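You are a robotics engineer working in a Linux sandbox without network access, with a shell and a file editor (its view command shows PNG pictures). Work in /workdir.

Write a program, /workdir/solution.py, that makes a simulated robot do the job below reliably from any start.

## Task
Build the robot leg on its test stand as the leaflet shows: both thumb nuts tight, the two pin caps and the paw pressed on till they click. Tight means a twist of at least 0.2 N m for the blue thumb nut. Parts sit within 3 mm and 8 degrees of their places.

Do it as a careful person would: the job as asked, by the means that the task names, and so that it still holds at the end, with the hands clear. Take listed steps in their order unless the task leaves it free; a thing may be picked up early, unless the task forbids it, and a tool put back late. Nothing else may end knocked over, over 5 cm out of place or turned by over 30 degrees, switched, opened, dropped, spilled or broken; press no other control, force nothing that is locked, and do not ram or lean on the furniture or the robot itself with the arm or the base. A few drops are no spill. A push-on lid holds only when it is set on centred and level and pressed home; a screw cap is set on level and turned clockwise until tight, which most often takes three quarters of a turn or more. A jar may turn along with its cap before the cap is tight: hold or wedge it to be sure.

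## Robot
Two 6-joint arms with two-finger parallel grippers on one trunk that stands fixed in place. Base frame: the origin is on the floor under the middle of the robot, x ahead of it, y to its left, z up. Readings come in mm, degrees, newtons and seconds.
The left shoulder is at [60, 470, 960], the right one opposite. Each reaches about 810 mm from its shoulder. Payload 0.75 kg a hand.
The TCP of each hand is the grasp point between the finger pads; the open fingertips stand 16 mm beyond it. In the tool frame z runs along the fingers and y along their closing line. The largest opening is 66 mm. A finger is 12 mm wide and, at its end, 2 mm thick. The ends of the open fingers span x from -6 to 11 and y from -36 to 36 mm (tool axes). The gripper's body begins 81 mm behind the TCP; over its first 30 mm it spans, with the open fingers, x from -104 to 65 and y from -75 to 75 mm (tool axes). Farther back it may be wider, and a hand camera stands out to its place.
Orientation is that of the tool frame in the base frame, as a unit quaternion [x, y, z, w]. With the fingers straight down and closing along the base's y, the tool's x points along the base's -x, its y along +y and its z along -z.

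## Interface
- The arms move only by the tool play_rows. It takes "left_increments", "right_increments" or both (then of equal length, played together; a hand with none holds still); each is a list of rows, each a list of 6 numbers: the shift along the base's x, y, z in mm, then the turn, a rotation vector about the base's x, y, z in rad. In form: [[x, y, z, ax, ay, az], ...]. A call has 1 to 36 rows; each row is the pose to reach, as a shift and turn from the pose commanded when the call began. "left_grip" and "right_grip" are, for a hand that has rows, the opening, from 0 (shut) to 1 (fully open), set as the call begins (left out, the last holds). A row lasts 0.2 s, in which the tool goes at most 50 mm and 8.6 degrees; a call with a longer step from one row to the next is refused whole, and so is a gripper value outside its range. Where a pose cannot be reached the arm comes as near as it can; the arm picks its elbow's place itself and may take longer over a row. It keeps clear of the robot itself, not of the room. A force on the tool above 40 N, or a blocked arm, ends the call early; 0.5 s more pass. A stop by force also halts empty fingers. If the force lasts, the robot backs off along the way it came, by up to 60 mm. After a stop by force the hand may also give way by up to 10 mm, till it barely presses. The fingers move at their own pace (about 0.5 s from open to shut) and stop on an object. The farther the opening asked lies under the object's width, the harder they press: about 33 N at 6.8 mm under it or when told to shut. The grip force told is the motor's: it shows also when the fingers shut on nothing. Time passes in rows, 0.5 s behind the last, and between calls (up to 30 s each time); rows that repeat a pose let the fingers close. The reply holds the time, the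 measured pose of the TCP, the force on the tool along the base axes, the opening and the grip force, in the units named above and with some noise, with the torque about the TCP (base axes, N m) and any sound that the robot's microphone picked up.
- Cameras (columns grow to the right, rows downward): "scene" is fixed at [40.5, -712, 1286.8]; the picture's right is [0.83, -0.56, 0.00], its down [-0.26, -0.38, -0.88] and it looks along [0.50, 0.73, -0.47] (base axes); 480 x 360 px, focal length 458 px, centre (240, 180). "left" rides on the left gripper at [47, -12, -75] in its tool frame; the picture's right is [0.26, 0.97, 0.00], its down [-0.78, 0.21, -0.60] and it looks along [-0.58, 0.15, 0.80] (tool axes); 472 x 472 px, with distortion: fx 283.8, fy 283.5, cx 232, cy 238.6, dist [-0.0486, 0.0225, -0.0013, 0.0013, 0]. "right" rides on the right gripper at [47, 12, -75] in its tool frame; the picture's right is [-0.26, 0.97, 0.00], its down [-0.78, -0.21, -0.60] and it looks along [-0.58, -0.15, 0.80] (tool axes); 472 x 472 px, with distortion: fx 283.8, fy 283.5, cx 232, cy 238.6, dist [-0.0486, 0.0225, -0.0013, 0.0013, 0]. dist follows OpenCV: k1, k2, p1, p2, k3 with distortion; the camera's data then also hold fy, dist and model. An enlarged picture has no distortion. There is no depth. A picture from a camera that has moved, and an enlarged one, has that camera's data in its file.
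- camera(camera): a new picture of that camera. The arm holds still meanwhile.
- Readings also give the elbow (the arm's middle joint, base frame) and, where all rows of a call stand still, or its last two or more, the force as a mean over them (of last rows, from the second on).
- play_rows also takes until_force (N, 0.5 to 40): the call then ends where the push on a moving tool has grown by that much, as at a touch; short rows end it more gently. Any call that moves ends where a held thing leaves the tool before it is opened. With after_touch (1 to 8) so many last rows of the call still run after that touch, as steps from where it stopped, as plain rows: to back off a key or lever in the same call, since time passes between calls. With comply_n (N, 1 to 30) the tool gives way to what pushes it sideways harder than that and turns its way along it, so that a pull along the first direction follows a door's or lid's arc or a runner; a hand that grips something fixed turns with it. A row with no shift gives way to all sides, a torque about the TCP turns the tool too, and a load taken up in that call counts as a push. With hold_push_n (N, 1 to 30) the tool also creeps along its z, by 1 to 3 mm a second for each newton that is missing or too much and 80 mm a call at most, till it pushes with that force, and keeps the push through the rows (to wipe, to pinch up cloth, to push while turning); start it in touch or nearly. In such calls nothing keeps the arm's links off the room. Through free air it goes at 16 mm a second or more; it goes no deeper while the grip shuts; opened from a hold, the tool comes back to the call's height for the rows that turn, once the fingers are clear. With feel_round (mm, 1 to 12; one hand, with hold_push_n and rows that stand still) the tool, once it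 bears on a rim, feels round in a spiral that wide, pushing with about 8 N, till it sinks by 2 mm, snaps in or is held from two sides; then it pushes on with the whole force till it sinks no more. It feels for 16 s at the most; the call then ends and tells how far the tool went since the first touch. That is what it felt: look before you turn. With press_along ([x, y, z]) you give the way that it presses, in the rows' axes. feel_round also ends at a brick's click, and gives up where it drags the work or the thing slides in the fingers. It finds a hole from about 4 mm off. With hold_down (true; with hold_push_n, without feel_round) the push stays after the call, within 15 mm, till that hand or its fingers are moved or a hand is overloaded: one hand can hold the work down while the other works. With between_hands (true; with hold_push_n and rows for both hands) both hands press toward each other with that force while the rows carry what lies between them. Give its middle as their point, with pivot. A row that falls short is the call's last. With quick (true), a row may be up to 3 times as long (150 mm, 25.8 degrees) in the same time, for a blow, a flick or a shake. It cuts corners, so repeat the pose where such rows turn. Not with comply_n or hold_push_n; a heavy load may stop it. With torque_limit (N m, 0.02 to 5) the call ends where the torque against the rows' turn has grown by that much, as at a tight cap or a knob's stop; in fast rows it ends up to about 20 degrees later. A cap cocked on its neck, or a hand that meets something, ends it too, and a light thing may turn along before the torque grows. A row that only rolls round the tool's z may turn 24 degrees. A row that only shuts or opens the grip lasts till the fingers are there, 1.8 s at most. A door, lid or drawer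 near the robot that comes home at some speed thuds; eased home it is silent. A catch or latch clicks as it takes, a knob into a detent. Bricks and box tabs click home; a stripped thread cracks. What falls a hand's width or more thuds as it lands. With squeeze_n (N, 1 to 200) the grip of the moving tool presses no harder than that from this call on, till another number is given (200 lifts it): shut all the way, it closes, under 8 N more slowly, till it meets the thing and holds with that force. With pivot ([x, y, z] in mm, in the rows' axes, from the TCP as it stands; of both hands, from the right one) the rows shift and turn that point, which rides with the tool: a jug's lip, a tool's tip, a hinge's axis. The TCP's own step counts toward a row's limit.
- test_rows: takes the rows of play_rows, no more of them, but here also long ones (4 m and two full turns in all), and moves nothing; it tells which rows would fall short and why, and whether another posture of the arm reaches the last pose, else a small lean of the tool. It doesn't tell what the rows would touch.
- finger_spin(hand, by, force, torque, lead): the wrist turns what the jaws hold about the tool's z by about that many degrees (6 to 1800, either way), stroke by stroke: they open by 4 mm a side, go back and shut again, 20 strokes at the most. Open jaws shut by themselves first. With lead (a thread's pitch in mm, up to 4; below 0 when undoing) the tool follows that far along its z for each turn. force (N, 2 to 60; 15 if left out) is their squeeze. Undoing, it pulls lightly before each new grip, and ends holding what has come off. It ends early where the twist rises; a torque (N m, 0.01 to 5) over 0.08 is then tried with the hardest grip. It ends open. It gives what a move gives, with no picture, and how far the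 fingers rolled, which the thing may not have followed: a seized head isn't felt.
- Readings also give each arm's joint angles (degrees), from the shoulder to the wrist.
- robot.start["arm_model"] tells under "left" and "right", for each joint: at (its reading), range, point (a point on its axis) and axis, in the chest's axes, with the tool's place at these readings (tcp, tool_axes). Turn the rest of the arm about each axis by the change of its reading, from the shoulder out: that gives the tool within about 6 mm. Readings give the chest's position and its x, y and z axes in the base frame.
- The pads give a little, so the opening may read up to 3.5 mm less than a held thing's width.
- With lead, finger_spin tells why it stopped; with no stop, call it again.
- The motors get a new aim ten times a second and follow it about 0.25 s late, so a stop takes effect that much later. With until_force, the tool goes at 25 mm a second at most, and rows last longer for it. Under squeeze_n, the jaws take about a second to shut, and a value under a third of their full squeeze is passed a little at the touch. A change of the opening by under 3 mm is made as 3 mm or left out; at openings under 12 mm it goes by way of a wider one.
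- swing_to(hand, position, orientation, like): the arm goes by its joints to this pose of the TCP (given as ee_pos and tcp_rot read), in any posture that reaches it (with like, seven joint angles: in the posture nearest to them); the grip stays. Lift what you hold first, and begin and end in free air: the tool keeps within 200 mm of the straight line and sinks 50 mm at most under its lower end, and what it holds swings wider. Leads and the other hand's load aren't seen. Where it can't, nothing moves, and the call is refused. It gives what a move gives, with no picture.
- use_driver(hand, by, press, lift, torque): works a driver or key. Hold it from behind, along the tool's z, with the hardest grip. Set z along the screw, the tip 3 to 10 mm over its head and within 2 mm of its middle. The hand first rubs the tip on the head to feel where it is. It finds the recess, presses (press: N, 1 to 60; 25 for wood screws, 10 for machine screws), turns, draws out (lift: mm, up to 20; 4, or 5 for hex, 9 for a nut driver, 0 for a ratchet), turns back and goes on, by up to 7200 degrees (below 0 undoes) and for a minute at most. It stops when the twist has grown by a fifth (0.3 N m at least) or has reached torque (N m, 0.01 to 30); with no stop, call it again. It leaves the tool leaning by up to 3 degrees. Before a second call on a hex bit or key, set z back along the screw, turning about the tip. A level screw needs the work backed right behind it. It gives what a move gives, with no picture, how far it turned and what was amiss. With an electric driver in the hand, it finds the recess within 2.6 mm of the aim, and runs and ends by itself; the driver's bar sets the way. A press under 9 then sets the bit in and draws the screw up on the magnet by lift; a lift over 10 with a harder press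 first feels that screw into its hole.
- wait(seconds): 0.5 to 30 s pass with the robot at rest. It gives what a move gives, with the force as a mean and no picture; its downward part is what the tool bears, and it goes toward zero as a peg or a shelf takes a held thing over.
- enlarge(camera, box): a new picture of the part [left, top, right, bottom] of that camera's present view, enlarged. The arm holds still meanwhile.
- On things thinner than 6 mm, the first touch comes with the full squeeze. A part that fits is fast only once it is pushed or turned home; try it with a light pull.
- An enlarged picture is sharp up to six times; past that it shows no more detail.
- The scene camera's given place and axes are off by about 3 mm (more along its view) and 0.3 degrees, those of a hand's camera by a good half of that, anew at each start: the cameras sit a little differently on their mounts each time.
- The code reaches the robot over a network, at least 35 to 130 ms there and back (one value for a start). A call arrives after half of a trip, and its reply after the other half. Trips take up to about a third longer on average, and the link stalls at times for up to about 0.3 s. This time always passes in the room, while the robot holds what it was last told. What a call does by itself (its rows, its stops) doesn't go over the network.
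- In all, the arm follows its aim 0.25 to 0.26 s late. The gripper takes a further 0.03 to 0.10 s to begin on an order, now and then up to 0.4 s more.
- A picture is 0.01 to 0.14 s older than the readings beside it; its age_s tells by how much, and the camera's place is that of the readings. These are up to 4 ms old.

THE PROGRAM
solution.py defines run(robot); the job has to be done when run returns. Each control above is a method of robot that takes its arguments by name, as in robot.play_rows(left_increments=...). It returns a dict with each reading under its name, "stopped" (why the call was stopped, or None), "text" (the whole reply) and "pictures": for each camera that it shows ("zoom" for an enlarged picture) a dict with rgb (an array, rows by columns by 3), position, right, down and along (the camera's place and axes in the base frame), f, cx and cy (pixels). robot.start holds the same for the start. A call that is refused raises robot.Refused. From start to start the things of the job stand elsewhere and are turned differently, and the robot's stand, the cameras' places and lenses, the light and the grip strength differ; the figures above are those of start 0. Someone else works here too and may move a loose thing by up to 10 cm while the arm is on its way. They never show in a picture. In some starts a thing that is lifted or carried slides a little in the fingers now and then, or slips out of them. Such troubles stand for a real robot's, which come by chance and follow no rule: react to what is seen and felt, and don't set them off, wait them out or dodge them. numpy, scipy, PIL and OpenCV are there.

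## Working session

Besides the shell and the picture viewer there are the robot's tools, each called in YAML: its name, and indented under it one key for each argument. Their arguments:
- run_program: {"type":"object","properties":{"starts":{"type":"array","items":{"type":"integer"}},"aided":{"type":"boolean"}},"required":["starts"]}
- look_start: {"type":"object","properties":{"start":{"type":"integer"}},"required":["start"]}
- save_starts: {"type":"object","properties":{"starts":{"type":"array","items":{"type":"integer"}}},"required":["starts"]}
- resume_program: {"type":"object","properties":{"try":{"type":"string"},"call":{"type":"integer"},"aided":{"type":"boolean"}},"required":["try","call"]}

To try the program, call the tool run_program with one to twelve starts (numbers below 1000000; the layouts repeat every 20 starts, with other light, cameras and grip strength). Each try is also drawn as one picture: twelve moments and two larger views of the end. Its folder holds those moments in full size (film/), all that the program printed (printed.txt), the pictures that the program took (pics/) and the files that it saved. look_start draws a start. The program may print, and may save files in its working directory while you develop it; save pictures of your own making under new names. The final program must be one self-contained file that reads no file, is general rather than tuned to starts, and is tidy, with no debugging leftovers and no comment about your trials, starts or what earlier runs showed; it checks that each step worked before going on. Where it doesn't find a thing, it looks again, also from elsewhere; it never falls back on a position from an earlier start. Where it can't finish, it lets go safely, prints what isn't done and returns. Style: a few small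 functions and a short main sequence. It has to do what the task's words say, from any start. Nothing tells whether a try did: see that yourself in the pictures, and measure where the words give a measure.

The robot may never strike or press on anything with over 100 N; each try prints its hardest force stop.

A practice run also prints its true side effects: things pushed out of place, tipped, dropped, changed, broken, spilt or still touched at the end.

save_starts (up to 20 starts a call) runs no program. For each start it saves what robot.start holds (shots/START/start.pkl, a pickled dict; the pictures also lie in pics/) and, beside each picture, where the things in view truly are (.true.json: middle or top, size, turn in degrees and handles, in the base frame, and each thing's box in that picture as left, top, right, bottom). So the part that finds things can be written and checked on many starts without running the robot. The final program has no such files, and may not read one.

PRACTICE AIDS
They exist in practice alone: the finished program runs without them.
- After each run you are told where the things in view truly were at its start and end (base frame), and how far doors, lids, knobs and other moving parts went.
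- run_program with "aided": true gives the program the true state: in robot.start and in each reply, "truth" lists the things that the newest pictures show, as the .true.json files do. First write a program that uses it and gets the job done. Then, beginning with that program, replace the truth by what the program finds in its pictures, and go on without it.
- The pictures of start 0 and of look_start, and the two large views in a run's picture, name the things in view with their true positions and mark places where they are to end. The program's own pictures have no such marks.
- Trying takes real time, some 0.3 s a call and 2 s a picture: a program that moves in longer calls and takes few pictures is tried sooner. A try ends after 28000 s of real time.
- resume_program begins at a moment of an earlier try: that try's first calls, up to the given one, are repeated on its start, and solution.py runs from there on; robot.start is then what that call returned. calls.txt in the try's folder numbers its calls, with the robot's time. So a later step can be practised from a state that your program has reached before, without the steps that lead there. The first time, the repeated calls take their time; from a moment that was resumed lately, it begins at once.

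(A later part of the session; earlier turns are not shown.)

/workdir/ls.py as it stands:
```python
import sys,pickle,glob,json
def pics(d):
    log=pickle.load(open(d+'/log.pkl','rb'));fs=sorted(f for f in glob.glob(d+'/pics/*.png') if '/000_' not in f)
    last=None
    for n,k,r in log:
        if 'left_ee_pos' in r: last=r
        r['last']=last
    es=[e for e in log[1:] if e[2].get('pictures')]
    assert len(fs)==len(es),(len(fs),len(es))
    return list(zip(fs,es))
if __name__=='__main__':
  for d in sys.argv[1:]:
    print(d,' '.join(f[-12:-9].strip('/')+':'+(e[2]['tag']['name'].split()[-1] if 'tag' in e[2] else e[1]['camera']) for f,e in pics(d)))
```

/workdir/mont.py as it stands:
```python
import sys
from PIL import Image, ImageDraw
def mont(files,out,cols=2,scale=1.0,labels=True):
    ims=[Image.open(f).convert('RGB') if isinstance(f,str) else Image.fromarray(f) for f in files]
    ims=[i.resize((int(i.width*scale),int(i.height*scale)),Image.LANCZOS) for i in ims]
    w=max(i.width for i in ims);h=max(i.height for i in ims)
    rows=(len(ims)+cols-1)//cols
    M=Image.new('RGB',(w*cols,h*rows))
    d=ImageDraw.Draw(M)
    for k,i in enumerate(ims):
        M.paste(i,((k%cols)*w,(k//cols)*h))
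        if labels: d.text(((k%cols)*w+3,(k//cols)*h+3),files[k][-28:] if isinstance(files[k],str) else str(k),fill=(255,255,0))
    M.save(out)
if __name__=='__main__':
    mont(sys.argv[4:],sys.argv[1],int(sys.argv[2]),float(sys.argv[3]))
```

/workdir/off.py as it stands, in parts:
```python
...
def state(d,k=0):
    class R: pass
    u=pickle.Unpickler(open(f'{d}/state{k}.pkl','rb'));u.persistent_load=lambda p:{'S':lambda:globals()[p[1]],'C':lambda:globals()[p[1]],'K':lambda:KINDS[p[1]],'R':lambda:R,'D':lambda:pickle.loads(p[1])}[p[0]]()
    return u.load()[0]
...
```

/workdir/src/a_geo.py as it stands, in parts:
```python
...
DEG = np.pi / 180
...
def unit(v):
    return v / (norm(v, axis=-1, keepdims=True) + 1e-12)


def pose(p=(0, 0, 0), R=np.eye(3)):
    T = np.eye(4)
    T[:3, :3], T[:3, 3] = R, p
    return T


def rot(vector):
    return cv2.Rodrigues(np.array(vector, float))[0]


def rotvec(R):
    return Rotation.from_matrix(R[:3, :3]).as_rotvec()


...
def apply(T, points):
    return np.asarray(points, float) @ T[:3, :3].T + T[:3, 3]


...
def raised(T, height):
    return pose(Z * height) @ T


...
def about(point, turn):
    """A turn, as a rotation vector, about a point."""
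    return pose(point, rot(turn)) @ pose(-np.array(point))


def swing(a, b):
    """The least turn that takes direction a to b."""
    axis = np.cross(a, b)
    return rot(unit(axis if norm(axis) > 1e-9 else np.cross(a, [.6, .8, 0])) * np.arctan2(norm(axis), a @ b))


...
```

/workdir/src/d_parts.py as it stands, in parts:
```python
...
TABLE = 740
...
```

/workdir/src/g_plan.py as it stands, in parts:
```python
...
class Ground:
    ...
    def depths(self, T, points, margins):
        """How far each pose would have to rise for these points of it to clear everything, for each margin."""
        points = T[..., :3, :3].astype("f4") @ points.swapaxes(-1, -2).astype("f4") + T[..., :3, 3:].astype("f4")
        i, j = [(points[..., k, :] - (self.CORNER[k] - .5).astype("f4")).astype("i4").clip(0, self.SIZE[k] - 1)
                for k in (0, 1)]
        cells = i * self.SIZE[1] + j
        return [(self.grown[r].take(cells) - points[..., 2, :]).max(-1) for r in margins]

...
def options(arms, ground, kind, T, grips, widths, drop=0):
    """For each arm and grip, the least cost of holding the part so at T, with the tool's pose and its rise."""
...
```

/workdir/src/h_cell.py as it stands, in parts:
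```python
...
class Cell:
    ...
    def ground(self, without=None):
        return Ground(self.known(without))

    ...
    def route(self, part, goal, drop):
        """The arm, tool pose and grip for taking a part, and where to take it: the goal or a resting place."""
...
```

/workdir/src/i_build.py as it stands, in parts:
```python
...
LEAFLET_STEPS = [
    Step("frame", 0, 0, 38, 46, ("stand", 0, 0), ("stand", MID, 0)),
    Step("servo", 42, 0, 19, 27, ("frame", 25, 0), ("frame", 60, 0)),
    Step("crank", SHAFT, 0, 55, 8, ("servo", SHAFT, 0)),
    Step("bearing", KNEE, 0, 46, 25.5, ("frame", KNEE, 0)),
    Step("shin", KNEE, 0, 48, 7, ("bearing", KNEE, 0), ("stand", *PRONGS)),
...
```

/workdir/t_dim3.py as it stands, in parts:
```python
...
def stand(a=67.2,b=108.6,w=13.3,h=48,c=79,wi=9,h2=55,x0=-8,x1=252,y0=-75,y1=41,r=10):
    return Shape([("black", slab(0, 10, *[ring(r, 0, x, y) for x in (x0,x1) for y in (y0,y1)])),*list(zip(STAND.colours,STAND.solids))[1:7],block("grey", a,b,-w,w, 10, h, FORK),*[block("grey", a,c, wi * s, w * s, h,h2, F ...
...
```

```bash
cd /workdir; cat src/i_build.py src/j_main.py src/d_parts.py
```

```text
# ---------------------------------------------------------------- putting the parts in their places


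class Step:
    """A part's place on the stand, the height over it at which it meets what guides it, and those guides."""

    def __init__(self, name, x, y, z, entry, *guides):
        self.name, self.place, self.entry = name, flat(x, y, z), entry
        self.guides = [guide for guide, *_ in guides]
        self.points = np.array([[*point, z + entry] for _, *point in guides])
        self.seats, self.tips_frame = self.points - Z * entry, x == KNEE
        self.depth = min(entry - 2.5, 7.5) if self.tips_frame else 2.5


CRANK_PIN, SHIN_PIN = (SHAFT + LEVER[0], LEVER[1]), (KNEE + LEVER[0], LEVER[1])
FOOT_PIN, PRONGS = apply(FORK, [(100, 0, 0), (73, 0, 0)])[:, :2]
LEAFLET_STEPS = [
    Step("frame", 0, 0, 38, 46, ("stand", 0, 0), ("stand", MID, 0)),
    Step("servo", 42, 0, 19, 27, ("frame", 25, 0), ("frame", 60, 0)),
    Step("crank", SHAFT, 0, 55, 8, ("servo", SHAFT, 0)),
    Step("bearing", KNEE, 0, 46, 25.5, ("frame", KNEE, 0)),
    Step("shin", KNEE, 0, 48, 7, ("bearing", KNEE, 0), ("stand", *PRONGS)),
    Step("bearing", KNEE, 0, 57, 14.5, ("shin", KNEE, 0)),
    Step("rod", *CRANK_PIN, 63, 13, ("crank", *CRANK_PIN), ("shin", *SHIN_PIN)),
    *[Step("cap", *point, 69, 7, ("rod", *point)) for point in (CRANK_PIN, SHIN_PIN)],
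    *[Step("spacer", x, 0, 46, 38, ("stand", x, 0)) for x in (0, MID)],
    Step("cover", 0, 0, 66, 18, ("stand", 0, 0), ("stand", MID, 0)),
    *[Step("nut", x, 0, 72, 12, ("cover", x, 0)) for x in (0, MID)],
    Step("paw", *FOOT_PIN, 63, 10, ("shin", *FOOT_PIN))]


PUSH_FITS = "cap", "paw"
SEATED = 1.7                # a part counts as seated up to this height over its place
TIGHT, FIRM = .33, .25      # newton metres with which a nut is tightened, and then tried


def aim(cell, arm, step):
    """Looks at the guides and the held part; gives the tool's pose that truly sets the one on the other."""
    cost, tool, rise = cell.hold_at(arm, cell.stand.T @ step.place, 9)
    if not np.isfinite(cost):
        raise Trouble(f"the {step.name} sits badly in the fingers")
    goal, meant, found = tool @ inv(arm.load.grip), apply(cell.stand.T, step.points), []
    guides = [cell.built.get(guide, cell.stand) for guide in step.guides]
    cell.travel(arm, cell.vantage(arm, raised(tool, max(step.entry + 20, 42)), list(zip(guides, meant))))
    cell.measure_in_hand(arm)
    for thing, point in zip(guides, meant):
        around = ring(42 if thing is cell.stand else 25, point[2] - 12, *point[:2], 8)
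        fit = cell.measure(arm, thing, (1, 1, .5), (.1, .1, .5), 2, around)
        if fit.count > 40 and fit.score < .22:
            raise Trouble(f"the {thing.name} is not where it was")
        found.append(apply(fit.T @ inv(thing.T), point))
    log('  guides', (found - meant).ravel(), 'rise', round(rise, 1), 'tilt', round(np.arccos(-tool[2, 2]) / DEG))  # DEV
    turn = swing(*[unit((points[-1] - points[0]) * [1, 1, 0]) for points in (meant, found)])
    tool = pose(np.mean(found, 0), turn) @ pose(-meant.mean(0)) @ goal @ arm.load.grip
    return tool, apply(inv(tool), np.array(found) - Z * step.entry), rise


def offset(arm, tool, points):
    """How far these points of the hand are from where they would be at the tool's pose."""
    return (apply(arm.tool(), points) - apply(tool, points)).mean(0)


def slide_in(arm, step, tool, points):
    """Lowers the held part onto its guides and rubs it lightly round on them; tells whether it dropped in."""
    def show(t): log('  ', t, (apply(arm.tool(), points) - apply(tool, points)).ravel(), arm.reply.get(arm.side + '_force'))  # DEV
    arm.move(raised(tool, step.entry + 20), pace=12)
    arm.move(raised(tool, step.entry + 6), pace=5)
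    arm.settle(raised(tool, step.entry + 4), points, .7, 3)
    show('settled')  # DEV
    arm.load.place = step.place
    for radius in (.7, 1.3) if step.tips_frame else ():
        arm.bear(raised(tool, step.entry - .5), .5, radius)
        show('pre')  # DEV
    arm.move(raised(tool, step.entry - step.depth - 1.5), pace=2, learn=False)
    heights = []
    for radius in .5, 1, 1.4, 1.8, 2.3, 2.8, 2.1, 1.6, 1.2, .7, 0:
        heights.append(offset(arm, tool, points)[2])
        if step.entry - step.depth < heights[-1] < np.median(heights) - .7:
            show('caught')  # DEV
            arm.bear(arm.tool(), 2.5, .5)
        show(f'r{radius}')  # DEV
        height = offset(arm, tool, points)[2]
        if height < step.entry - step.depth or not radius:
            return height < step.entry - step.depth
        arm.bear(raised(tool, height), 1.2, radius)


def lower(arm, tool, points, floor):
    """Lowers a part along its guides in short steps and shakes it where it sticks; gives the height it is left at."""
    *aside, height = offset(arm, tool, points)
    tool, stuck = pose((*aside, 0)) @ tool, 0
    while height > floor + 1.2 and stuck < 3:
        arm.move(raised(tool, max(height - 8, floor - 1)), pace=3, learn=False)
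        before, height = height, offset(arm, tool, points)[2]
        if height > max(before - 2.5, floor + 1.2):
            stuck += 1
            arm.bear(raised(tool, height), 1 + stuck, .6 * stuck)
            height = offset(arm, tool, points)[2]
    log('   lower', stuck, (apply(arm.tool(), points) - apply(tool, points)).ravel(), arm.reply.get(arm.side + '_force'))  # DEV
    return height


def press(arm, most):
    """Presses straight down, harder each time up to so many newtons, till something clicks."""
    tool, clicks = arm.tool(), arm.clicks
    for push in np.linspace(0, most, int(most / 3) + 1)[1:]:
        arm.bear(raised(tool, arm.tool()[2, 3] - tool[2, 3]), push, rows=2)
        log('   press', push, gap(arm.tool(), tool)[:3], arm.reply.get(arm.side + '_force'))  # DEV
        if arm.clicks > clicks:
            break
    arm.bear(arm.tool(), 0, rows=2)


def insert(cell, arm, step):
    """Sets the held part on its guides and lets it go there."""
    for _ in range(3):
        tool, points, rise = aim(cell, arm, step)
        floor = max(rise, step.entry - 12 if step.tips_frame else 0, 2)
        if slide_in(arm, step, tool, points) and (
                step.name in (*PUSH_FITS, "nut") or lower(arm, tool, points, floor) < max(floor + 2.5, step.entry - 7)):
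            break
        arm.move(raised(tool, step.entry + 15), pace=5)
    else:
        raise Trouble(f"the {step.name} does not find its guides")
    if step.name in PUSH_FITS:
        press(arm, 15)
    cell.let_go(arm)


def inspect(cell, part, step):
    """Looks from two sides; gives the part's heights over its seat at the guides, or None if it is not on them."""
    part.T = goal = cell.stand.T @ step.place
    seats = apply(cell.stand.T, step.seats)
    around = ring(45, seats[0, 2], *seats.mean(0)[:2], 12)
    points = apply(goal, part.shape.probes[::5]) if part.shape.radius > 50 else around
    views = cell.observe_twice(np.vstack([points, seats + Z * (step.entry + 10)]), part)
    cell.track_stand(views)
    goal, screens = cell.stand.T @ step.place, cell.screens(part)
    across = np.cross(Z, unit(seats[-1] - seats[0]))
    guesses = [raised(about(seats.mean(0), across * tilt * DEG) @ goal, height)
               for height in np.arange(0, step.entry + 2, 2)
               for tilt in ((0, 1.5, -1.5, 3, -3, 4.5, -4.5) if across.any() else [0])]
    met = np.sum([[peaks[0][0] for peaks in sweep(view, part.shape, guesses, 1, screens)] for view in views], 0)
    likely = {0, *np.argsort(-met)[:3]}
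    score, T = max([agree(part.shape, guesses[k], views, spread(2, 3), screens) for k in likely], key=first)
    misses = apply(T @ inv(step.place), step.seats) - apply(cell.stand.T, step.seats)
    log(shown(part.shape, T, views, screens), 'inspect', part.name, round(score, 2), f'/{part.clarity:.2f}', misses.ravel(), g6(T, goal)[3:], 'TRUE', true_offset(cell, part, step))  # DEV
    part.last, part.T = T, T if score > .4 * part.clarity else None
    if part.T is not None and norm(misses[:, :2], axis=1).max() < 3.5 and misses[:, 2].max() < step.entry - 2.5:
        return misses[:, 2]
    return None


def poke(cell, part, point, push):
    """Presses a part down at a point of its top with both fingertips, which straddle any pin there."""
    arm, tool = cell.touch([point], dict(spacer=11, shin=25, cap=0, paw=0).get(part.name, 13))
    arm.move(raised(tool, -1), pace=2, learn=False)
    press(arm, push)
    arm.move(raised(arm.tool(), 45))


def plan_strokes(cell, part, T):
    """The arm, the grip and the angle of the longest easy stroke that turns a nut at T clockwise."""
    kind, choices = part.kind, []
    easy = (kind.grips[:, 2, 2] < -.5) & (kind.costs < .4)
    tools = T @ turns(-Z, 10)[:, None] @ kind.grips[easy]
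    widths = np.full(tools[..., 0, 0].size, kind.widths[0])
    crowding = cell.ground(part).crowding(tools.reshape(-1, 4, 4), widths, SLACK)[0]
    for arm in cell.arms:
        costs, q = strain(arm, tools) + crowding.reshape(36, -1) + kind.costs[easy], arm.joints(tools)
        total = costs
        for n in range(1, 19):
            smooth = abs(np.roll(q, -n, 0) - np.roll(q, 1 - n, 0)).max(-1) < 40
            total = total + np.where(smooth, np.roll(costs, -n, 0), np.inf)
            k = np.unravel_index(total.argmin(), total.shape)
            choices.append((total[k] / (n + 1) + 12 / n, arm, tools[k], 10 * n))
    cost, *plan = min(choices, key=first)
    if not np.isfinite(cost):
        raise Trouble("no hand can turn the nut")
    return plan


def twist(cell, part, step, height):
    """Turns a nut, so high over its seat, stroke by stroke till the twist stops the hand or the fingers slip."""
    goal = cell.stand.T @ step.place
    arm, tool, stroke = plan_strokes(cell, part, goal)
    opening, turned, limit = part.kind.widths[0] + SLACK, 0, FIRM if height < SEATED else TIGHT

    def at(angle, done):
        return raised(about(goal[:3, 3], -Z * angle * DEG) @ tool, max(height - done / 360, 0))

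    cell.travel(arm, raised(at(0, 0), 30), grip=opening)
    arm.move(raised(at(0, 0), 5), pace=5)
    arm.settle(at(0, 0), within=1, tries=3)
    while turned < 360 * (max(height, 0) + 1.5):
        arm.grip(0)
        if abs(arm.opening + SLACK - opening) > 4:
            raise Trouble("the fingers missed the nut")
        arm.follow([at(a, turned + a) for a in np.arange(5, stroke + 1, 5)], learn=False, torque_limit=limit)
        if arm.adrift:
            break
        turned += stroke
        arm.grip(opening)
        arm.follow([at(a, turned) for a in np.linspace(stroke, 0, stroke // 7 + 2)[1:]])
    log('  twist', arm.side, stroke, round(np.arccos(-tool[2, 2]) / DEG), 'turned', round(turned), arm.reply[arm.side + '_torque'], arm.opening)  # DEV
    cell.let_go(arm)


def seat(cell, part, step, clicks=0):
    """Checks a part on its guides and presses or screws it home; tells whether it stays there."""
    fast = step.name not in (*PUSH_FITS, "nut")
    for push in (15, 21, 27, 0) if step.name in PUSH_FITS else (3, 6, 9, 9, 9, 0):
        if step.tips_frame and not seat(cell, cell.built["frame"], LEAFLET_STEPS[0]):
            cell.built["frame"].T = cell.stand.T @ LEAFLET_STEPS[0].place
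        heights = inspect(cell, part, step)
        if heights is None:
            cell.find_stand()
            heights = inspect(cell, part, step)
        if heights is None:
            return False
        fast |= step.name in PUSH_FITS and cell.clicks() > clicks
        if fast and heights.max() < SEATED:
            part.T = cell.stand.T @ step.place
            return True
        if push and step.name == "nut":
            twist(cell, part, step, heights.max())
            fast = heights.max() < SEATED
        elif push:
            rise = step.place[2, 3] + heights.max() + part.shape.solids[0][:, 2].max()
            poke(cell, part, apply(cell.stand.T, [*step.points[heights.argmax(), :2], rise]), push)
    if step.name in (*PUSH_FITS, "nut"):
        print(f"Not sure that the {step.name} is fast.")
    return step.name in (*PUSH_FITS, "nut") or heights.max() < 3


def recover(cell, step):
    """Empties the hands and, if a step got as far as the stand, makes sure of the stand and the frame."""
    cell.free_hands()
    if step:
        cell.find_stand()
    if step and step.tips_frame:
        seat(cell, cell.built["frame"], LEAFLET_STEPS[0])


def carry_out(cell, step):
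    """Does one step of the leaflet, and does it again where it did not work."""
    part, clicks = None, cell.clicks()
    for _ in range(8):
        try:
            if part is None or part.place is None:
                arm = cell.fetch(step.name, step.place)
                part = arm.load
                insert(cell, arm, step)
            if seat(cell, part, step, clicks):
                cell.built[step.name] = part
                return
            part.place = part.T = None
            log('NOT SEATED')  # DEV
        except cell.setbacks as trouble:
            log('TROUBLE', trouble, '' if isinstance(trouble, Trouble) else __import__('traceback').format_exc()[-600:])  # DEV
            print(f"Trying again: {trouble}.")
            with contextlib.suppress(*cell.setbacks):
                recover(cell, step if part else None)
    raise Trouble(f"the {step.name} could not be fitted")


def run(robot):
    cell, steps = Cell(robot, [step.name for step in LEAFLET_STEPS]), list(LEAFLET_STEPS)
    try:
        cell.survey()
        while steps:
            carry_out(cell, steps[0])
            steps.pop(0)
    except cell.setbacks as trouble:
        print(f"Giving up: {trouble}. Not fitted: {', '.join(step.name for step in steps)}.")
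    for _ in range(3):
        with contextlib.suppress(*cell.setbacks):
            cell.free_hands()


# ---------------------------------------------------------------- the things, each in its own frame

TABLE = 740
MID, SHAFT, KNEE = 107, 52, 167         # along the thigh from the hip stud
LEVER = -11.83, 25.38                   # the crank's pin from the shaft, and the shin's from the knee
BEAM = flat(0, 0, 0, -40)               # the shin's beam from the knee
FOOT = apply(BEAM, (100, 0, 0))[:2]


def disc(colour, r, z, x=0, y=0, facing=1):
    return colour, ring(r, z, x, y, 24), Z * facing


def block(colour, x0, x1, y0, y1, z0, z1, T=np.eye(4)):
    return colour, apply(T, slab(z0, z1, rect(x0, x1, y0, y1)))


def barrel(colour, r, height, low, high):
    return colour, lathe([(r - low, 0), (r, low + .01), (r, height - high), (r - high, height)])


def bore(r, z0, z1, x=0, n=24, start=0):
    return [ring(r, z, x, 0, n, start) for z in (z0, z1)]


FORK = flat(KNEE, 0, 0) @ BEAM
STAND = Shape([("black", slab(0, 10, *[ring(10, 0, x, y) for x in (-8, 252) for y in (-75, 41)])),
               *[(None, slab(10, 38, ring(8, 0, x))) for x in (0, MID)],
               *[(None, pin(3, 38, 84, x)) for x in (0, MID)],
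               *[("grey", slab(10, z, ring(6, 0, x + LEVER[0], LEVER[1]))) for x, z in ((SHAFT, 55), (KNEE, 48))],
               block("grey", 67, 109, -13.45, 13.45, 10, 47.6, FORK),
               *[block("grey", 67, 79, 9 * s, 13.45 * s, 47.6, 55.9, FORK) for s in (1, -1)]],
              [("white", rect(12, 112, -73.7, -60.5, 10), Z)], spacing=2)
BOARD = Shape([block("green", -125, 125, -140, 140, 0, 11), block("grey", -125, 125, 134, 140, 11, 26.7)], spacing=3)
CRADLES = Shape([block("grey", x - 4, x + 4, y + a * s, y + b * s, 11, z)
                 for y, end, half in ((-102, 65, 16), (-44, 40, 7), (12, 60, 12.5)) for x in (end, -end)
                 for a, b, z in ((0, half + 9, 19), (half + 2, half + 9, 24)) for s in (1, -1)], spacing=9)
LEAFLET = Shape([(None, np.vstack([rect(0, 150, -210, 210), rect(148, 150, -210, 210, 260)]))], spacing=5)
LEAFLET_FOOT = Shape([block("white", 0, 60, -210, 210, 0, 1), block("wood", -25, 0, -210, 210, 0, 1)], spacing=20)
CHEST = Shape([block(None, -450, 400, 270, 600, 0, 310)], spacing=50)        # beyond the left board
BENCH = Shape([block(None, -450, 400, -600, -285, 0, 70)], spacing=50)       # beyond the right board
BLOB = Shape([barrel("any", 7, 8, 1, 1)], spacing=5)
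SPOT = Shape([barrel(None, 12, 25, 1, 1)], spacing=5)
FRAME = Shape([("slate", slab(0, 8, ring(14, 0), ring(14, 0, KNEE), rect(42, 72, -17.5, 17.5))),
               (None, pin(3.95, 8, 33.8, KNEE, chamfer=1.2))], [],
              [bore(3.35, 0, 8), bore(3.35, 0, 8, MID), [rect(21.65, 62.35, -10.35, 10.35, z) for z in (0, 8)]], 1.5)
ROD = Shape([("orange", slab(0, 6, ring(7, 0), ring(7, 0, KNEE - SHAFT)))], [],
            [bore(3.35, 0, 6, x) for x in (0, KNEE - SHAFT)], 1.5)
COVER = Shape([("white", slab(0, 6, ring(12.5, 0), ring(12.5, 0, KNEE)))], [],
              [bore(r, 0, 6, x) for r, x in ((3.35, 0), (3.35, MID), (4.35, KNEE))], 1.5)
SHIN = Shape([("grey", slab(0, 15, ring(16, 0))), ("grey", slab(0, 15, ring(12.1, 0), ring(7, 0, *LEVER))),
              ("grey", apply(BEAM, slab(0, 15, rect(0, .1, -13.1, 13.1), rect(54.9, 55, -8.25, 8.25)))),
              block("grey", 54, 100, -8.25, 8.25, 0, 15, BEAM), ("grey", slab(0, 15, ring(11, 0, *FOOT))),
              (None, pin(3, 15, 28, *LEVER)), (None, pin(4, 15, 25, *FOOT))], [],
             [bore(11.15, 9, 15, n=36), bore(11.15, 0, 5, n=36), bore(5.95, 5, 9)], 1.5)
SERVO = Shape([block("black", -19.77, 19.77, -9.9, 9.9, 0, 34.3), block("black", -26.7, 26.7, -9.3, 9.3, 27.2, 29.7),
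               ("brass", slab(35.7, 43.7, ring(4.62, 0, 10, n=6, start=-5)))],
              [*[disc("brass", 2.07, 29.7, 23.9 * s, 5 * t) for s in (1, -1) for t in (1, -1)],
               *[("purple", rect(-19.7, 19.7, 8.3, 21.5, 9.9 * s)[:, [0, 2, 1]], s * Y) for s in (1, -1)],
               *[("purple", rect(-9.9, 9.9, 8.3, 21.5, 19.77 * s)[:, [2, 0, 1]], s * X) for s in (1, -1)]])
CRANK = Shape([("orange", slab(0, 8, ring(9.5, 0), ring(7, 0, *LEVER))), (None, pin(3, 8, 21, *LEVER))], [],
              [bore(4.8, 0, 8, n=6, start=-5)])
BEARING = Shape([barrel(None, 11, 7, .7, .7)],
                [disc(colour, r, z, facing=s) for z, s in ((7, 1), (0, -1))
                 for colour, r in (("blue", 9.3), (None, 6))],
                [bore(4.1, 0, 7)])
SPACER = Shape([barrel(None, 7.5, 20, .7, .7)], [], [bore(3.3, 0, 20)])
CAP = Shape([barrel("white", 8, 10.5, 0, 1.5)], [disc(None, 3.2, 0, facing=-1)] * 4)
NUT = Shape([("blue", lathe([(12.7, 5.3), (12.2, 14.9)])), ("brass", slab(0, 5.3, ring(7, 0)))],
            [disc(None, 3.3, 0, facing=-1)], [[ring(3.3, 14.1), ring(4.15, 14.9)]])
PAW = Shape([("black", lathe([(15.9, 0), (16, 13.3), (13, 17.5)]))], [disc("black", 4.2, 0, facing=-1)])

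FINGER = Shape([("black", np.vstack([rect(-2.2, 7.9, 0, 1.4, 17), rect(-22.2, 20.3, 5, 27.8, -45)])),
                block("black", -22, 29, 7, 32, -85, -45)], spacing=2)
PALM = Shape([block("black", -25, 33, -78, 78, -115, -78), block("black", 30, 68, -38, 38, -100, -62),
              block("black", -106, -45, -28, 28, -155, -100), block("black", -45, 45, -45, 45, -240, -115)], spacing=7)
MIRROR = np.diag([1., -1, 1, 1])


def fingers(opening):
    """Both fingers' poses in the tool's frame."""
    return [side @ pose(Y * opening / 2) for side in (np.eye(4), MIRROR)]
```

```bash
cd /workdir; ls runs/047_start152/pics | grep png | tr '\n' ' '; grep -n -v "play_rows\|enlarge" runs/047_start152/calls.txt | head; tail -3 runs/047_start152/calls.txt; cd runs/047_start152/pics; python /workdir/mont.py /workdir/v/a.png 4 0.6 $(ls *.png | tail -40 | head -16)
```

```text
000_left.png 000_right.png 000_scene.png 005_zoom.png 009_zoom.png 015_zoom.png 019_zoom.png 023_zoom.png 028_zoom.png 032_zoom.png 036_zoom.png 041_zoom.png 045_zoom.png 050_zoom.png 054_zoom.png 059_zoom.png 063_zoom.png 068_zoom.png 071_zoom.png 077_zoom.png 081_zoom.png 085_zoom.png 088_zoom.png 092_zoom.png 097_zoom.png 102_zoom.png 105_zoom.png 109_zoom.png 112_zoom.png 118_zoom.png 123_zoom.png 128_zoom.png 131_zoom.png 135_zoom.png 139_zoom.png 143_zoom.png 146_zoom.png 151_zoom.png 155_zoom.png 160_zoom.png 164_zoom.png 169_zoom.png 173_zoom.png 178_zoom.png 182_zoom.png 187_zoom.png 191_zoom.png 196_zoom.png 199_zoom.png 203_zoom.png 211_zoom.png 214_zoom.png 215_zoom.png 216_zoom.png 233_zoom.png 237_zoom.png 240_zoom.png 247_zoom.png 250_zoom.png 251_zoom.png 252_zoom.png 267_zoom.png 270_zoom.png 273_zoom.png 283_zoom.png 292_zoom.png 295_zoom.png 298_zoom.png 304_zoom.png 310_zoom.png 316_zoom.png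 323_zoom.png 328_zoom.png 335_zoom.png 340_zoom.png 347_zoom.png 351_zoom.png 358_zoom.png 362_zoom.png 369_zoom.png 374_zoom.png 382_zoom.png 387_zoom.png 249:249 830.1 s swing_to
345 1101.2 s play_rows
346 1109.2 s play_rows
347 1110.6 s play_rows
```

View /workdir/runs/047_start152/film.png

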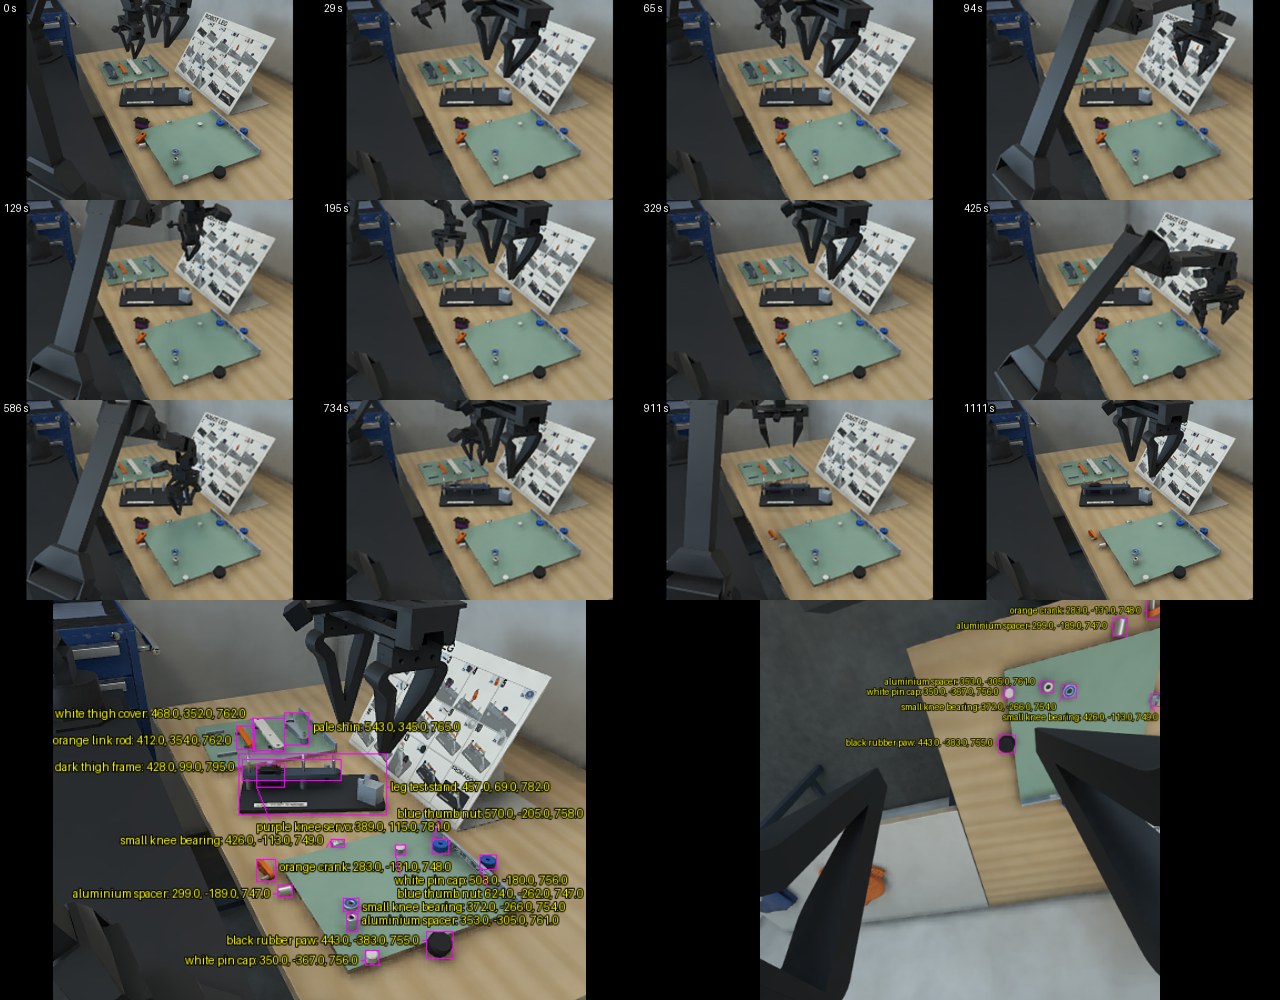

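```bash
cd /workdir/runs/047_start152/pics; python /workdir/mont.py /workdir/v/a.png 4 0.6 267_zoom.png 270_zoom.png 273_zoom.png 283_zoom.png 292_zoom.png 295_zoom.png 382_zoom.png 387_zoom.png; cd /workdir; ls runs | grep -E "start(12|32|52|92|112|132)$"; ls runs/037_start112 | head -40
```

```text
013_start32
029_start52
035_start92
037_start112
calls.txt
film
film.png
fit001.jpg
fit001.pkl
fit002.jpg
fit002.pkl
fit003.jpg
fit003.pkl
fit004.jpg
fit004.pkl
fit005.jpg
fit005.pkl
fit006.jpg
fit006.pkl
fit007.jpg
fit007.pkl
fit008.jpg
fit008.pkl
fit009.jpg
fit009.pkl
fit010.jpg
fit010.pkl
fit011.jpg
fit011.pkl
fit012.jpg
fit012.pkl
fit013.jpg
fit013.pkl
fit014.jpg
fit014.pkl
fit015.jpg
fit015.pkl
fit016.jpg
fit016.pkl
fit017.jpg
fit017.pkl
fit018.jpg
fit018.pkl
fit019.jpg
```

View /workdir/v/a.png

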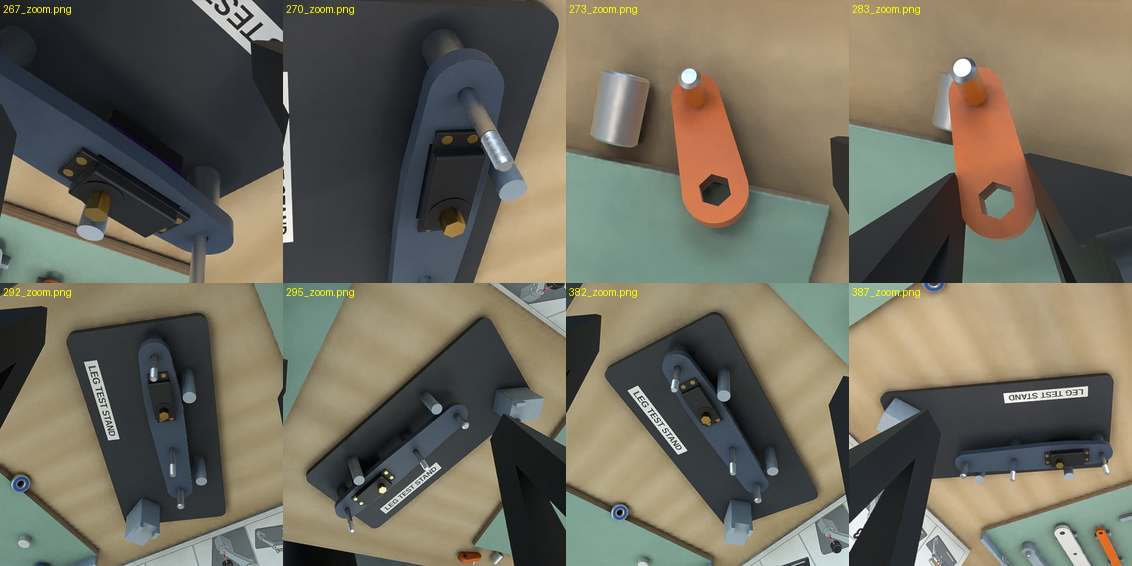

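```bash
cd /workdir/runs/047_start152/pics; python /workdir/mont.py /workdir/v/a.png 4 0.6 298_zoom.png 304_zoom.png 310_zoom.png 316_zoom.png 323_zoom.png 328_zoom.png 335_zoom.png 340_zoom.png 347_zoom.png 351_zoom.png 358_zoom.png 362_zoom.png; cd /workdir; ls runs/037_start112/*.pkl | grep -v fit; cat t21.py
```

```text
runs/037_start112/log.pkl
runs/037_start112/state0.pkl
runs/037_start112/state1.pkl
runs/037_start112/state10.pkl
runs/037_start112/state11.pkl
runs/037_start112/state12.pkl
runs/037_start112/state13.pkl
runs/037_start112/state14.pkl
runs/037_start112/state15.pkl
runs/037_start112/state2.pkl
runs/037_start112/state3.pkl
runs/037_start112/state4.pkl
runs/037_start112/state5.pkl
runs/037_start112/state6.pkl
runs/037_start112/state7.pkl
runs/037_start112/state8.pkl
runs/037_start112/state9.pkl
from off import *
import off,collections,multiprocessing as mp
cv2.setNumThreads(1)
D=sorted(glob.glob('runs/037_*')+glob.glob('runs/039_*')+glob.glob('runs/042_*'))
D=[d for d in D if '113' not in d]
def one(a):
    seed,k=a;rng=np.random.default_rng(seed*20+k);d=D[seed%len(D)]
    c=state(d,k);c.drawn=set(c.boards);c.__dict__.setdefault('table_edge',c.boards[1].T[0,3]-205);s=LEAFLET_STEPS[k]
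    ps=[p for p in c.parts if p.name==s.name and p.place is None and p.T is not None]
    if not ps or not hasattr(ps[0],'span'): 
        if not ps: return None
    p=ps[0];g=c.ground(p);goal=c.stand.T@s.place;a0,a1=apply(p.T,p.shape.middle),apply(goal,p.shape.middle)
    for _ in range(200):
        xy=(a0+(a1-a0)*(rng.random() if rng.random()<.5 else 0))[:2]+rng.normal(0,20 if p.shape.radius>50 else 30,2)
        ups={'servo':[Z,Y,-Y,Y,-Y,X,-X],'crank':[Z,-Z],'shin':[Z,-Z],'frame':[Z,-Z,Y],'rod':[Z],'cover':[Z],'bearing':[Z]}.get(p.name,[Z,-Z,Y])
        up=ups[rng.integers(len(ups))];R=rot(Z*rng.random()*6.3)@swing(up,Z)
        if p.name in('crank','shin','frame') and up[2]<0 or p.name=='servo' and abs(up[0])>.5:
            H=ConvexHull(p.shape.corners);cen=np.mean([x.mean(0) for x in p.shape.solids[:1]],0)
            e=H.equations[(H.equations[:,:3]@-up>.8)];n=e[np.argmax(e[:,:3]@cen+e[:,3]),:3];R=rot(Z*rng.random()*6.3)@swing(-n,Z)
        T=pose((*xy,760),R)@pose(-p.shape.middle);T=raised(T,g.depths(T,p.shape.probes,[1])[0])
        P=apply(T,p.shape.probes);h=g.grown[1][tuple((P[:,:2]-g.CORNER).astype(int).T)]
        if xy[0]>c.table_edge and h.max()<TABLE+(12 if p.shape.radius<50 else 30) and (np.ptp(h)<1 or p.shape.radius>50): break
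    else: return None
    p.T=p.last=T;t=time.time();n=0
    try:
        while n<5:
            arm,tool,gi,T2=c.route(p,goal,6)
            if T2 is goal: break
            if 8<np.arccos(min(T2[2,2],1))/DEG<82: m=apply(T2,p.shape.middle);T2=about(m,rotvec(swing(T2[:3,2],Z)))@T2;T2=raised(T2,g.depths(T2,p.shape.probes,[1])[0])
            p.T=p.last=T2;n+=1
    except Trouble:
        take=options(c.arms,c.ground(p),p.kind,p.T,p.kind.grips,p.kind.spans,1.5)[0].min();n='X' if np.isfinite(take) else 'notake'
    return p.name,tuple(up.astype(int).tolist()),n,time.time()-t,seed,k,xy.round()
if __name__=='__main__':
    N=int(sys.argv[1]);ks=eval(sys.argv[2]) if len(sys.argv)>2 else range(15)
    with mp.Pool(2) as P: R=[r for r in P.map(one,[(s,k) for s in range(N) for k in ks],1) if r]
    S=collections.defaultdict(collections.Counter)
    for r in R: S[r[0],r[1]][r[2]]+=1
    for k in sorted(S): print(k,dict(S[k]),round(max(r[3] for r in R if r[:2]==k),1))
    print([(r[4],r[5],r[2]) for r in R if r[2] in('X','notake',5)][:40])
```

View /workdir/v/a.png

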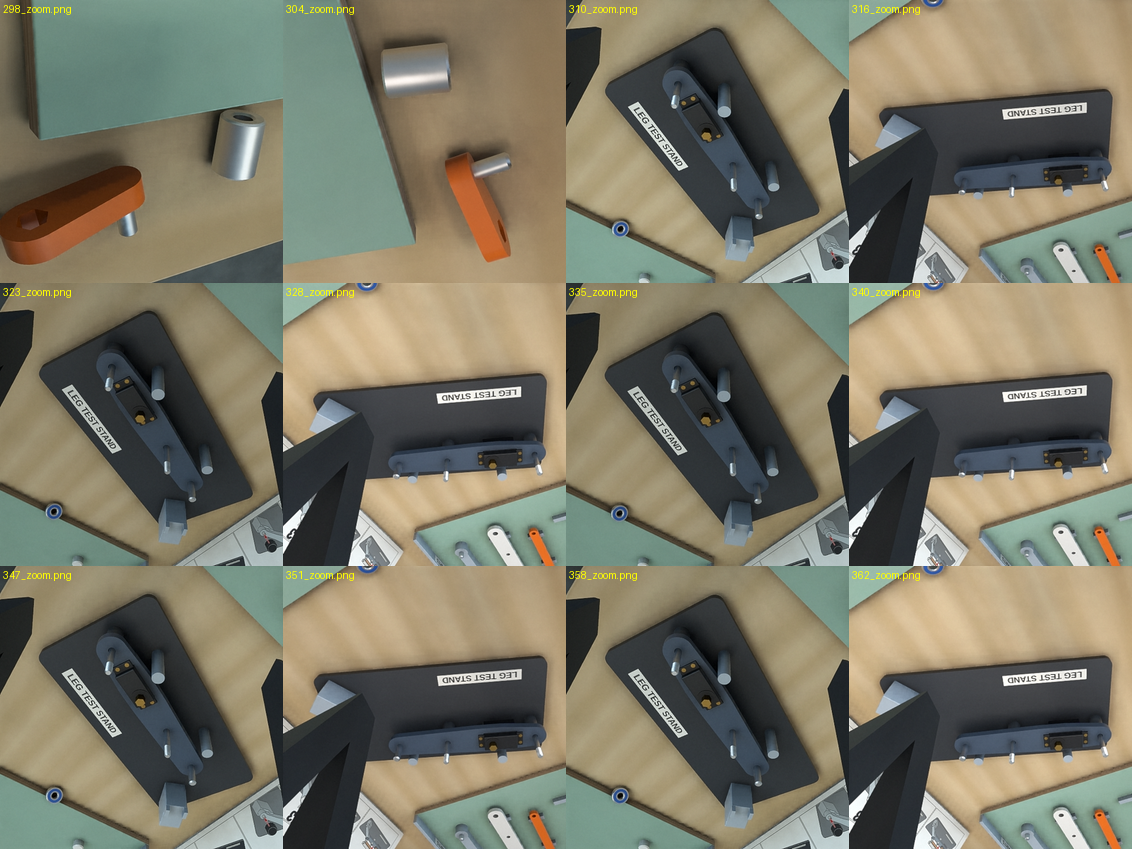

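```bash
cd /workdir; cat > t28.py <<'E'
from off import *
import off,collections,multiprocessing as mp
cv2.setNumThreads(1)
D=sorted(glob.glob('runs/037_*')+glob.glob('runs/039_*')+glob.glob('runs/042_*'))
D=[d for d in D if '113' not in d and glob.glob(d+'/state1.pkl')]
def settle(kind,up,rng,bal=None):
    P=(kind.balance if bal is None else bal)-kind.shape.corners;h=lambda u:(P@u.T).max(0)
    for s in [.06]*60+[.02]*40+[.005]*40:
        U=unit(up+rng.normal(0,s,(60,3)));k=h(U).argmin()
        if h(U[k])<h(up)-1e-4: up=U[k]
    return up
def one(a):
    seed,k=a;rng=np.random.default_rng(seed*20+k);d=D[seed%len(D)]
    try: c=state(d,k)
    except FileNotFoundError: return None
    c.drawn=set(c.boards);c.__dict__.setdefault('table_edge',c.boards[1].T[0,3]-205);s=LEAFLET_STEPS[k]
    ps=[p for p in c.parts if p.name==s.name and p.place is None and p.T is not None]
    if not ps: return None
    p=ps[0];g=c.ground(p);goal=c.stand.T@s.place;a0,a1=apply(p.T,p.shape.middle),apply(goal,p.shape.middle)
    up=settle(p.kind,unit(rng.normal(0,1,3)),rng)
    for _ in range(300):
        xy=(a0+(a1-a0)*(rng.random() if rng.random()<.5 else 0))[:2]+rng.normal(0,20 if p.shape.radius>50 else 30,2)
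        R=rot(Z*rng.random()*6.3)@swing(up,Z)
        T=pose((*xy,760),R)@pose(-p.shape.middle);T=raised(T,g.depths(T,p.shape.probes,[1])[0])
        P=apply(T,p.shape.probes);h=g.grown[1][tuple((P[:,:2]-g.CORNER).astype(int).T)]
        if xy[0]>c.table_edge and h.max()<TABLE+(12 if p.shape.radius<50 else 30) and (np.ptp(h)<1 or p.shape.radius>50): break
    else: return None
    p.T=p.last=T;t=time.time();n=0;path=[]
    try:
        while n<5:
            arm,tool,gi,T2=c.route(p,goal,6);path.append((p.kind.widths[gi].item(),round(np.arccos(-tool[2,2])/DEG),round(np.arccos(np.clip(T2[2,2],-1,1))/DEG)))
            if T2 is goal: break
            u=settle(p.kind,T2[2,:3],rng)
            if u@T2[2,:3]<.995: m=apply(T2,p.shape.middle);T2=about(m,rotvec(swing(T2[:3,:3]@u,Z)))@T2;T2=raised(T2,g.depths(T2,p.shape.probes,[1])[0])
            p.T=p.last=T2;n+=1
    except Trouble:
        take=options(c.arms,c.ground(p),p.kind,p.T,p.kind.grips,p.kind.spans,1.5)[0].min();n='X' if np.isfinite(take) else 'notake'
    key=(round(np.arccos(up[2])/DEG/10)*10,) if p.kind.round or abs(up[2])>.98 else (round(np.arccos(up[2])/DEG/10)*10,round(np.arctan2(up[1],up[0])/DEG/15)*15)
    return p.name,key,n,time.time()-t,seed,k,xy.round(),path
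if __name__=='__main__':
    N=int(sys.argv[1]);ks=eval(sys.argv[2]) if len(sys.argv)>2 else [0,1,2,3,4,6,7,9,11,12,14]
    with mp.Pool(2) as P: R=[r for r in P.map(one,[(s,k) for s in range(N) for k in ks],1) if r]
    S=collections.defaultdict(collections.Counter)
    for r in R: S[r[0],r[1]][r[2]]+=1
    for k in sorted(S): print(k,dict(S[k]),round(max(r[3] for r in R if r[:2]==k),1),[r[7] for r in R if r[:2]==k][0])
    print([(r[4],r[5],r[2]) for r in R if r[2] in('X','notake',5)][:40])
E
time python t28.py 24
```

```text
('bearing', (0,)) {0: 9, 'notake': 1} 1.9 [(22, 40, 0)]
('bearing', (90,)) {1: 1, 0: 5} 3.0 [(22, 15, 67), (22, 20, 0)]
('bearing', (180,)) {0: 7, 'notake': 1} 1.4 [(22, 30, 0)]
('cap', (0,)) {0: 5, 1: 2} 1.0 [(16, 40, 0)]
('cap', (90,)) {0: 6, 1: 6, 'notake': 1} 5.6 [(16, 31, 0)]
('cap', (180,)) {1: 2, 2: 2} 9.1 [(16, 50, 105), (16, 30, 0)]
('cover', (0,)) {0: 12, 1: 1} 1.4 [(25, 0, 0)]
('cover', (90, -90)) {'notake': 2} 3.8 []
('cover', (90, 90)) {'notake': 3} 4.2 []
('cover', (180,)) {0: 6} 2.1 [(25, 0, 0)]
('crank', (0,)) {0: 4, 1: 3, 'notake': 2} 0.5 [(19, 10, 0)]
('crank', (90, -150)) {'notake': 8} 0.8 []
('crank', (90, 15)) {'notake': 6} 0.8 []
('crank', (160, 120)) {3: 1} 2.8 [(19, 0, 160), (19, 20, 160), (19, 40, 70), (19, 0, 0)]
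('frame', (0,)) {0: 10, 1: 1} 1.2 [(34.2, 0, 0)]
('frame', (90, -90)) {'notake': 1} 1.9 []
('frame', (90, 90)) {'notake': 2} 2.0 []
('frame', (120, -90)) {'X': 3, 'notake': 2} 2.8 []
('frame', (120, 90)) {'notake': 3} 2.5 []
('frame', (170,)) {1: 1, 2: 1} 6.8 [(35.0, 32, 78), (34.2, 0, 0)]
('nut', (0,)) {'notake': 1, 0: 3, 1: 5} 1.8 []
('nut', (90,)) {0: 3, 1: 3, 'notake': 2} 7.2 [(25.8, 34, 0)]
('nut', (180,)) {1: 4, 2: 2, 'notake': 1} 11.3 [(25.8, 50, 90), (25.8, 30, 0)]
('paw', (0,)) {0: 5} 0.2 [(32, 40, 0)]
('paw', (90,)) {0: 8, 1: 1} 3.0 [(32, 31, 0)]
('paw', (180,)) {5: 5, 1: 4, 3: 1} 20.1 [(32, 40, 105), (32, 30, 105), (32, 30, 105), (32, 30, 105), (32, 30, 105)]
('rod', (0,)) {0: 8, 1: 2} 13.0 [(14, 20, 0)]
('rod', (90, -90)) {'notake': 2} 8.9 []
('rod', (90, 90)) {'notake': 3} 8.7 []
('rod', (180,)) {0: 9} 0.2 [(14, 10, 0)]
('servo', (0,)) {1: 1} 0.7 [(19.8, 0, 0), (19.8, 0, 0)]
('servo', (80, 180)) {1: 1} 3.2 [(19.8, 4, 76), (19.8, 46, 0)]
('servo', (90, -90)) {1: 3, 2: 4, 0: 1, 3: 1} 4.6 [(39.5, 40, 0), (19.8, 0, 0)]
('servo', (90, 90)) {2: 5, 1: 4, 'notake': 2} 3.7 [(39.5, 20, 90), (39.5, 40, 0), (19.8, 0, 0)]
('servo', (160, 0)) {'X': 2} 2.3 []
('shin', (0,)) {1: 2, 0: 2} 1.7 [(32.0, 0, 0), (16.6, 20, 0)]
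('shin', (90, -135)) {'notake': 9} 4.1 []
('shin', (90, 60)) {'notake': 4} 4.1 []
('shin', (150, 45)) {5: 6, 1: 1} 24.8 [(32.0, 29, 152), (32.0, 40, 152), (32.0, 28, 152), (32.0, 40, 152), (32.0, 28, 152)]
('spacer', (0,)) {0: 5, 1: 1} 3.9 [(15.1, 30, 0)]
('spacer', (90,)) {1: 9, 0: 6} 34.3 [(15.1, 14, 90), (15.1, 30, 0)]
('spacer', (180,)) {0: 1, 1: 2} 3.8 [(15.1, 10, 0)]
[(0, 2, 'notake'), (0, 12, 'notake'), (0, 14, 5), (1, 2, 'notake'), (1, 4, 5), (1, 6, 'notake'), (2, 0, 'X'), (2, 4, 'notake'), (2, 6, 'notake'), (2, 11, 'notake'), (3, 2, 'notake'), (3, 4, 5), (3, 11, 'notake'), (4, 0, 'X'), (4, 4, 5), (5, 4, 5), (5, 11, 'notake'), (6, 0, 'notake'), (6, 2, 'notake'), (6, 4, 'notake'), (7, 0, 'notake'), (7, 2, 'notake'), (7, 4, 'notake'), (8, 1, 'notake'), (8, 4, 5), (9, 0, 'notake'), (9, 2, 'notake'), (9, 4, 'notake'), (10, 0, 'X'), (10, 1, 'X'), (10, 2, 'notake'), (10, 3, 'notake'), (11, 1, 'X'), (11, 4, 'notake'), (11, 11, 'notake'), (11, 12, 'notake'), (12, 2, 'notake'), (13, 2, 'notake'), (13, 6, 'notake'), (13, 12, 'notake')]
real	8m24.336s
user	15m35.848s
sys	0m48.191s
```

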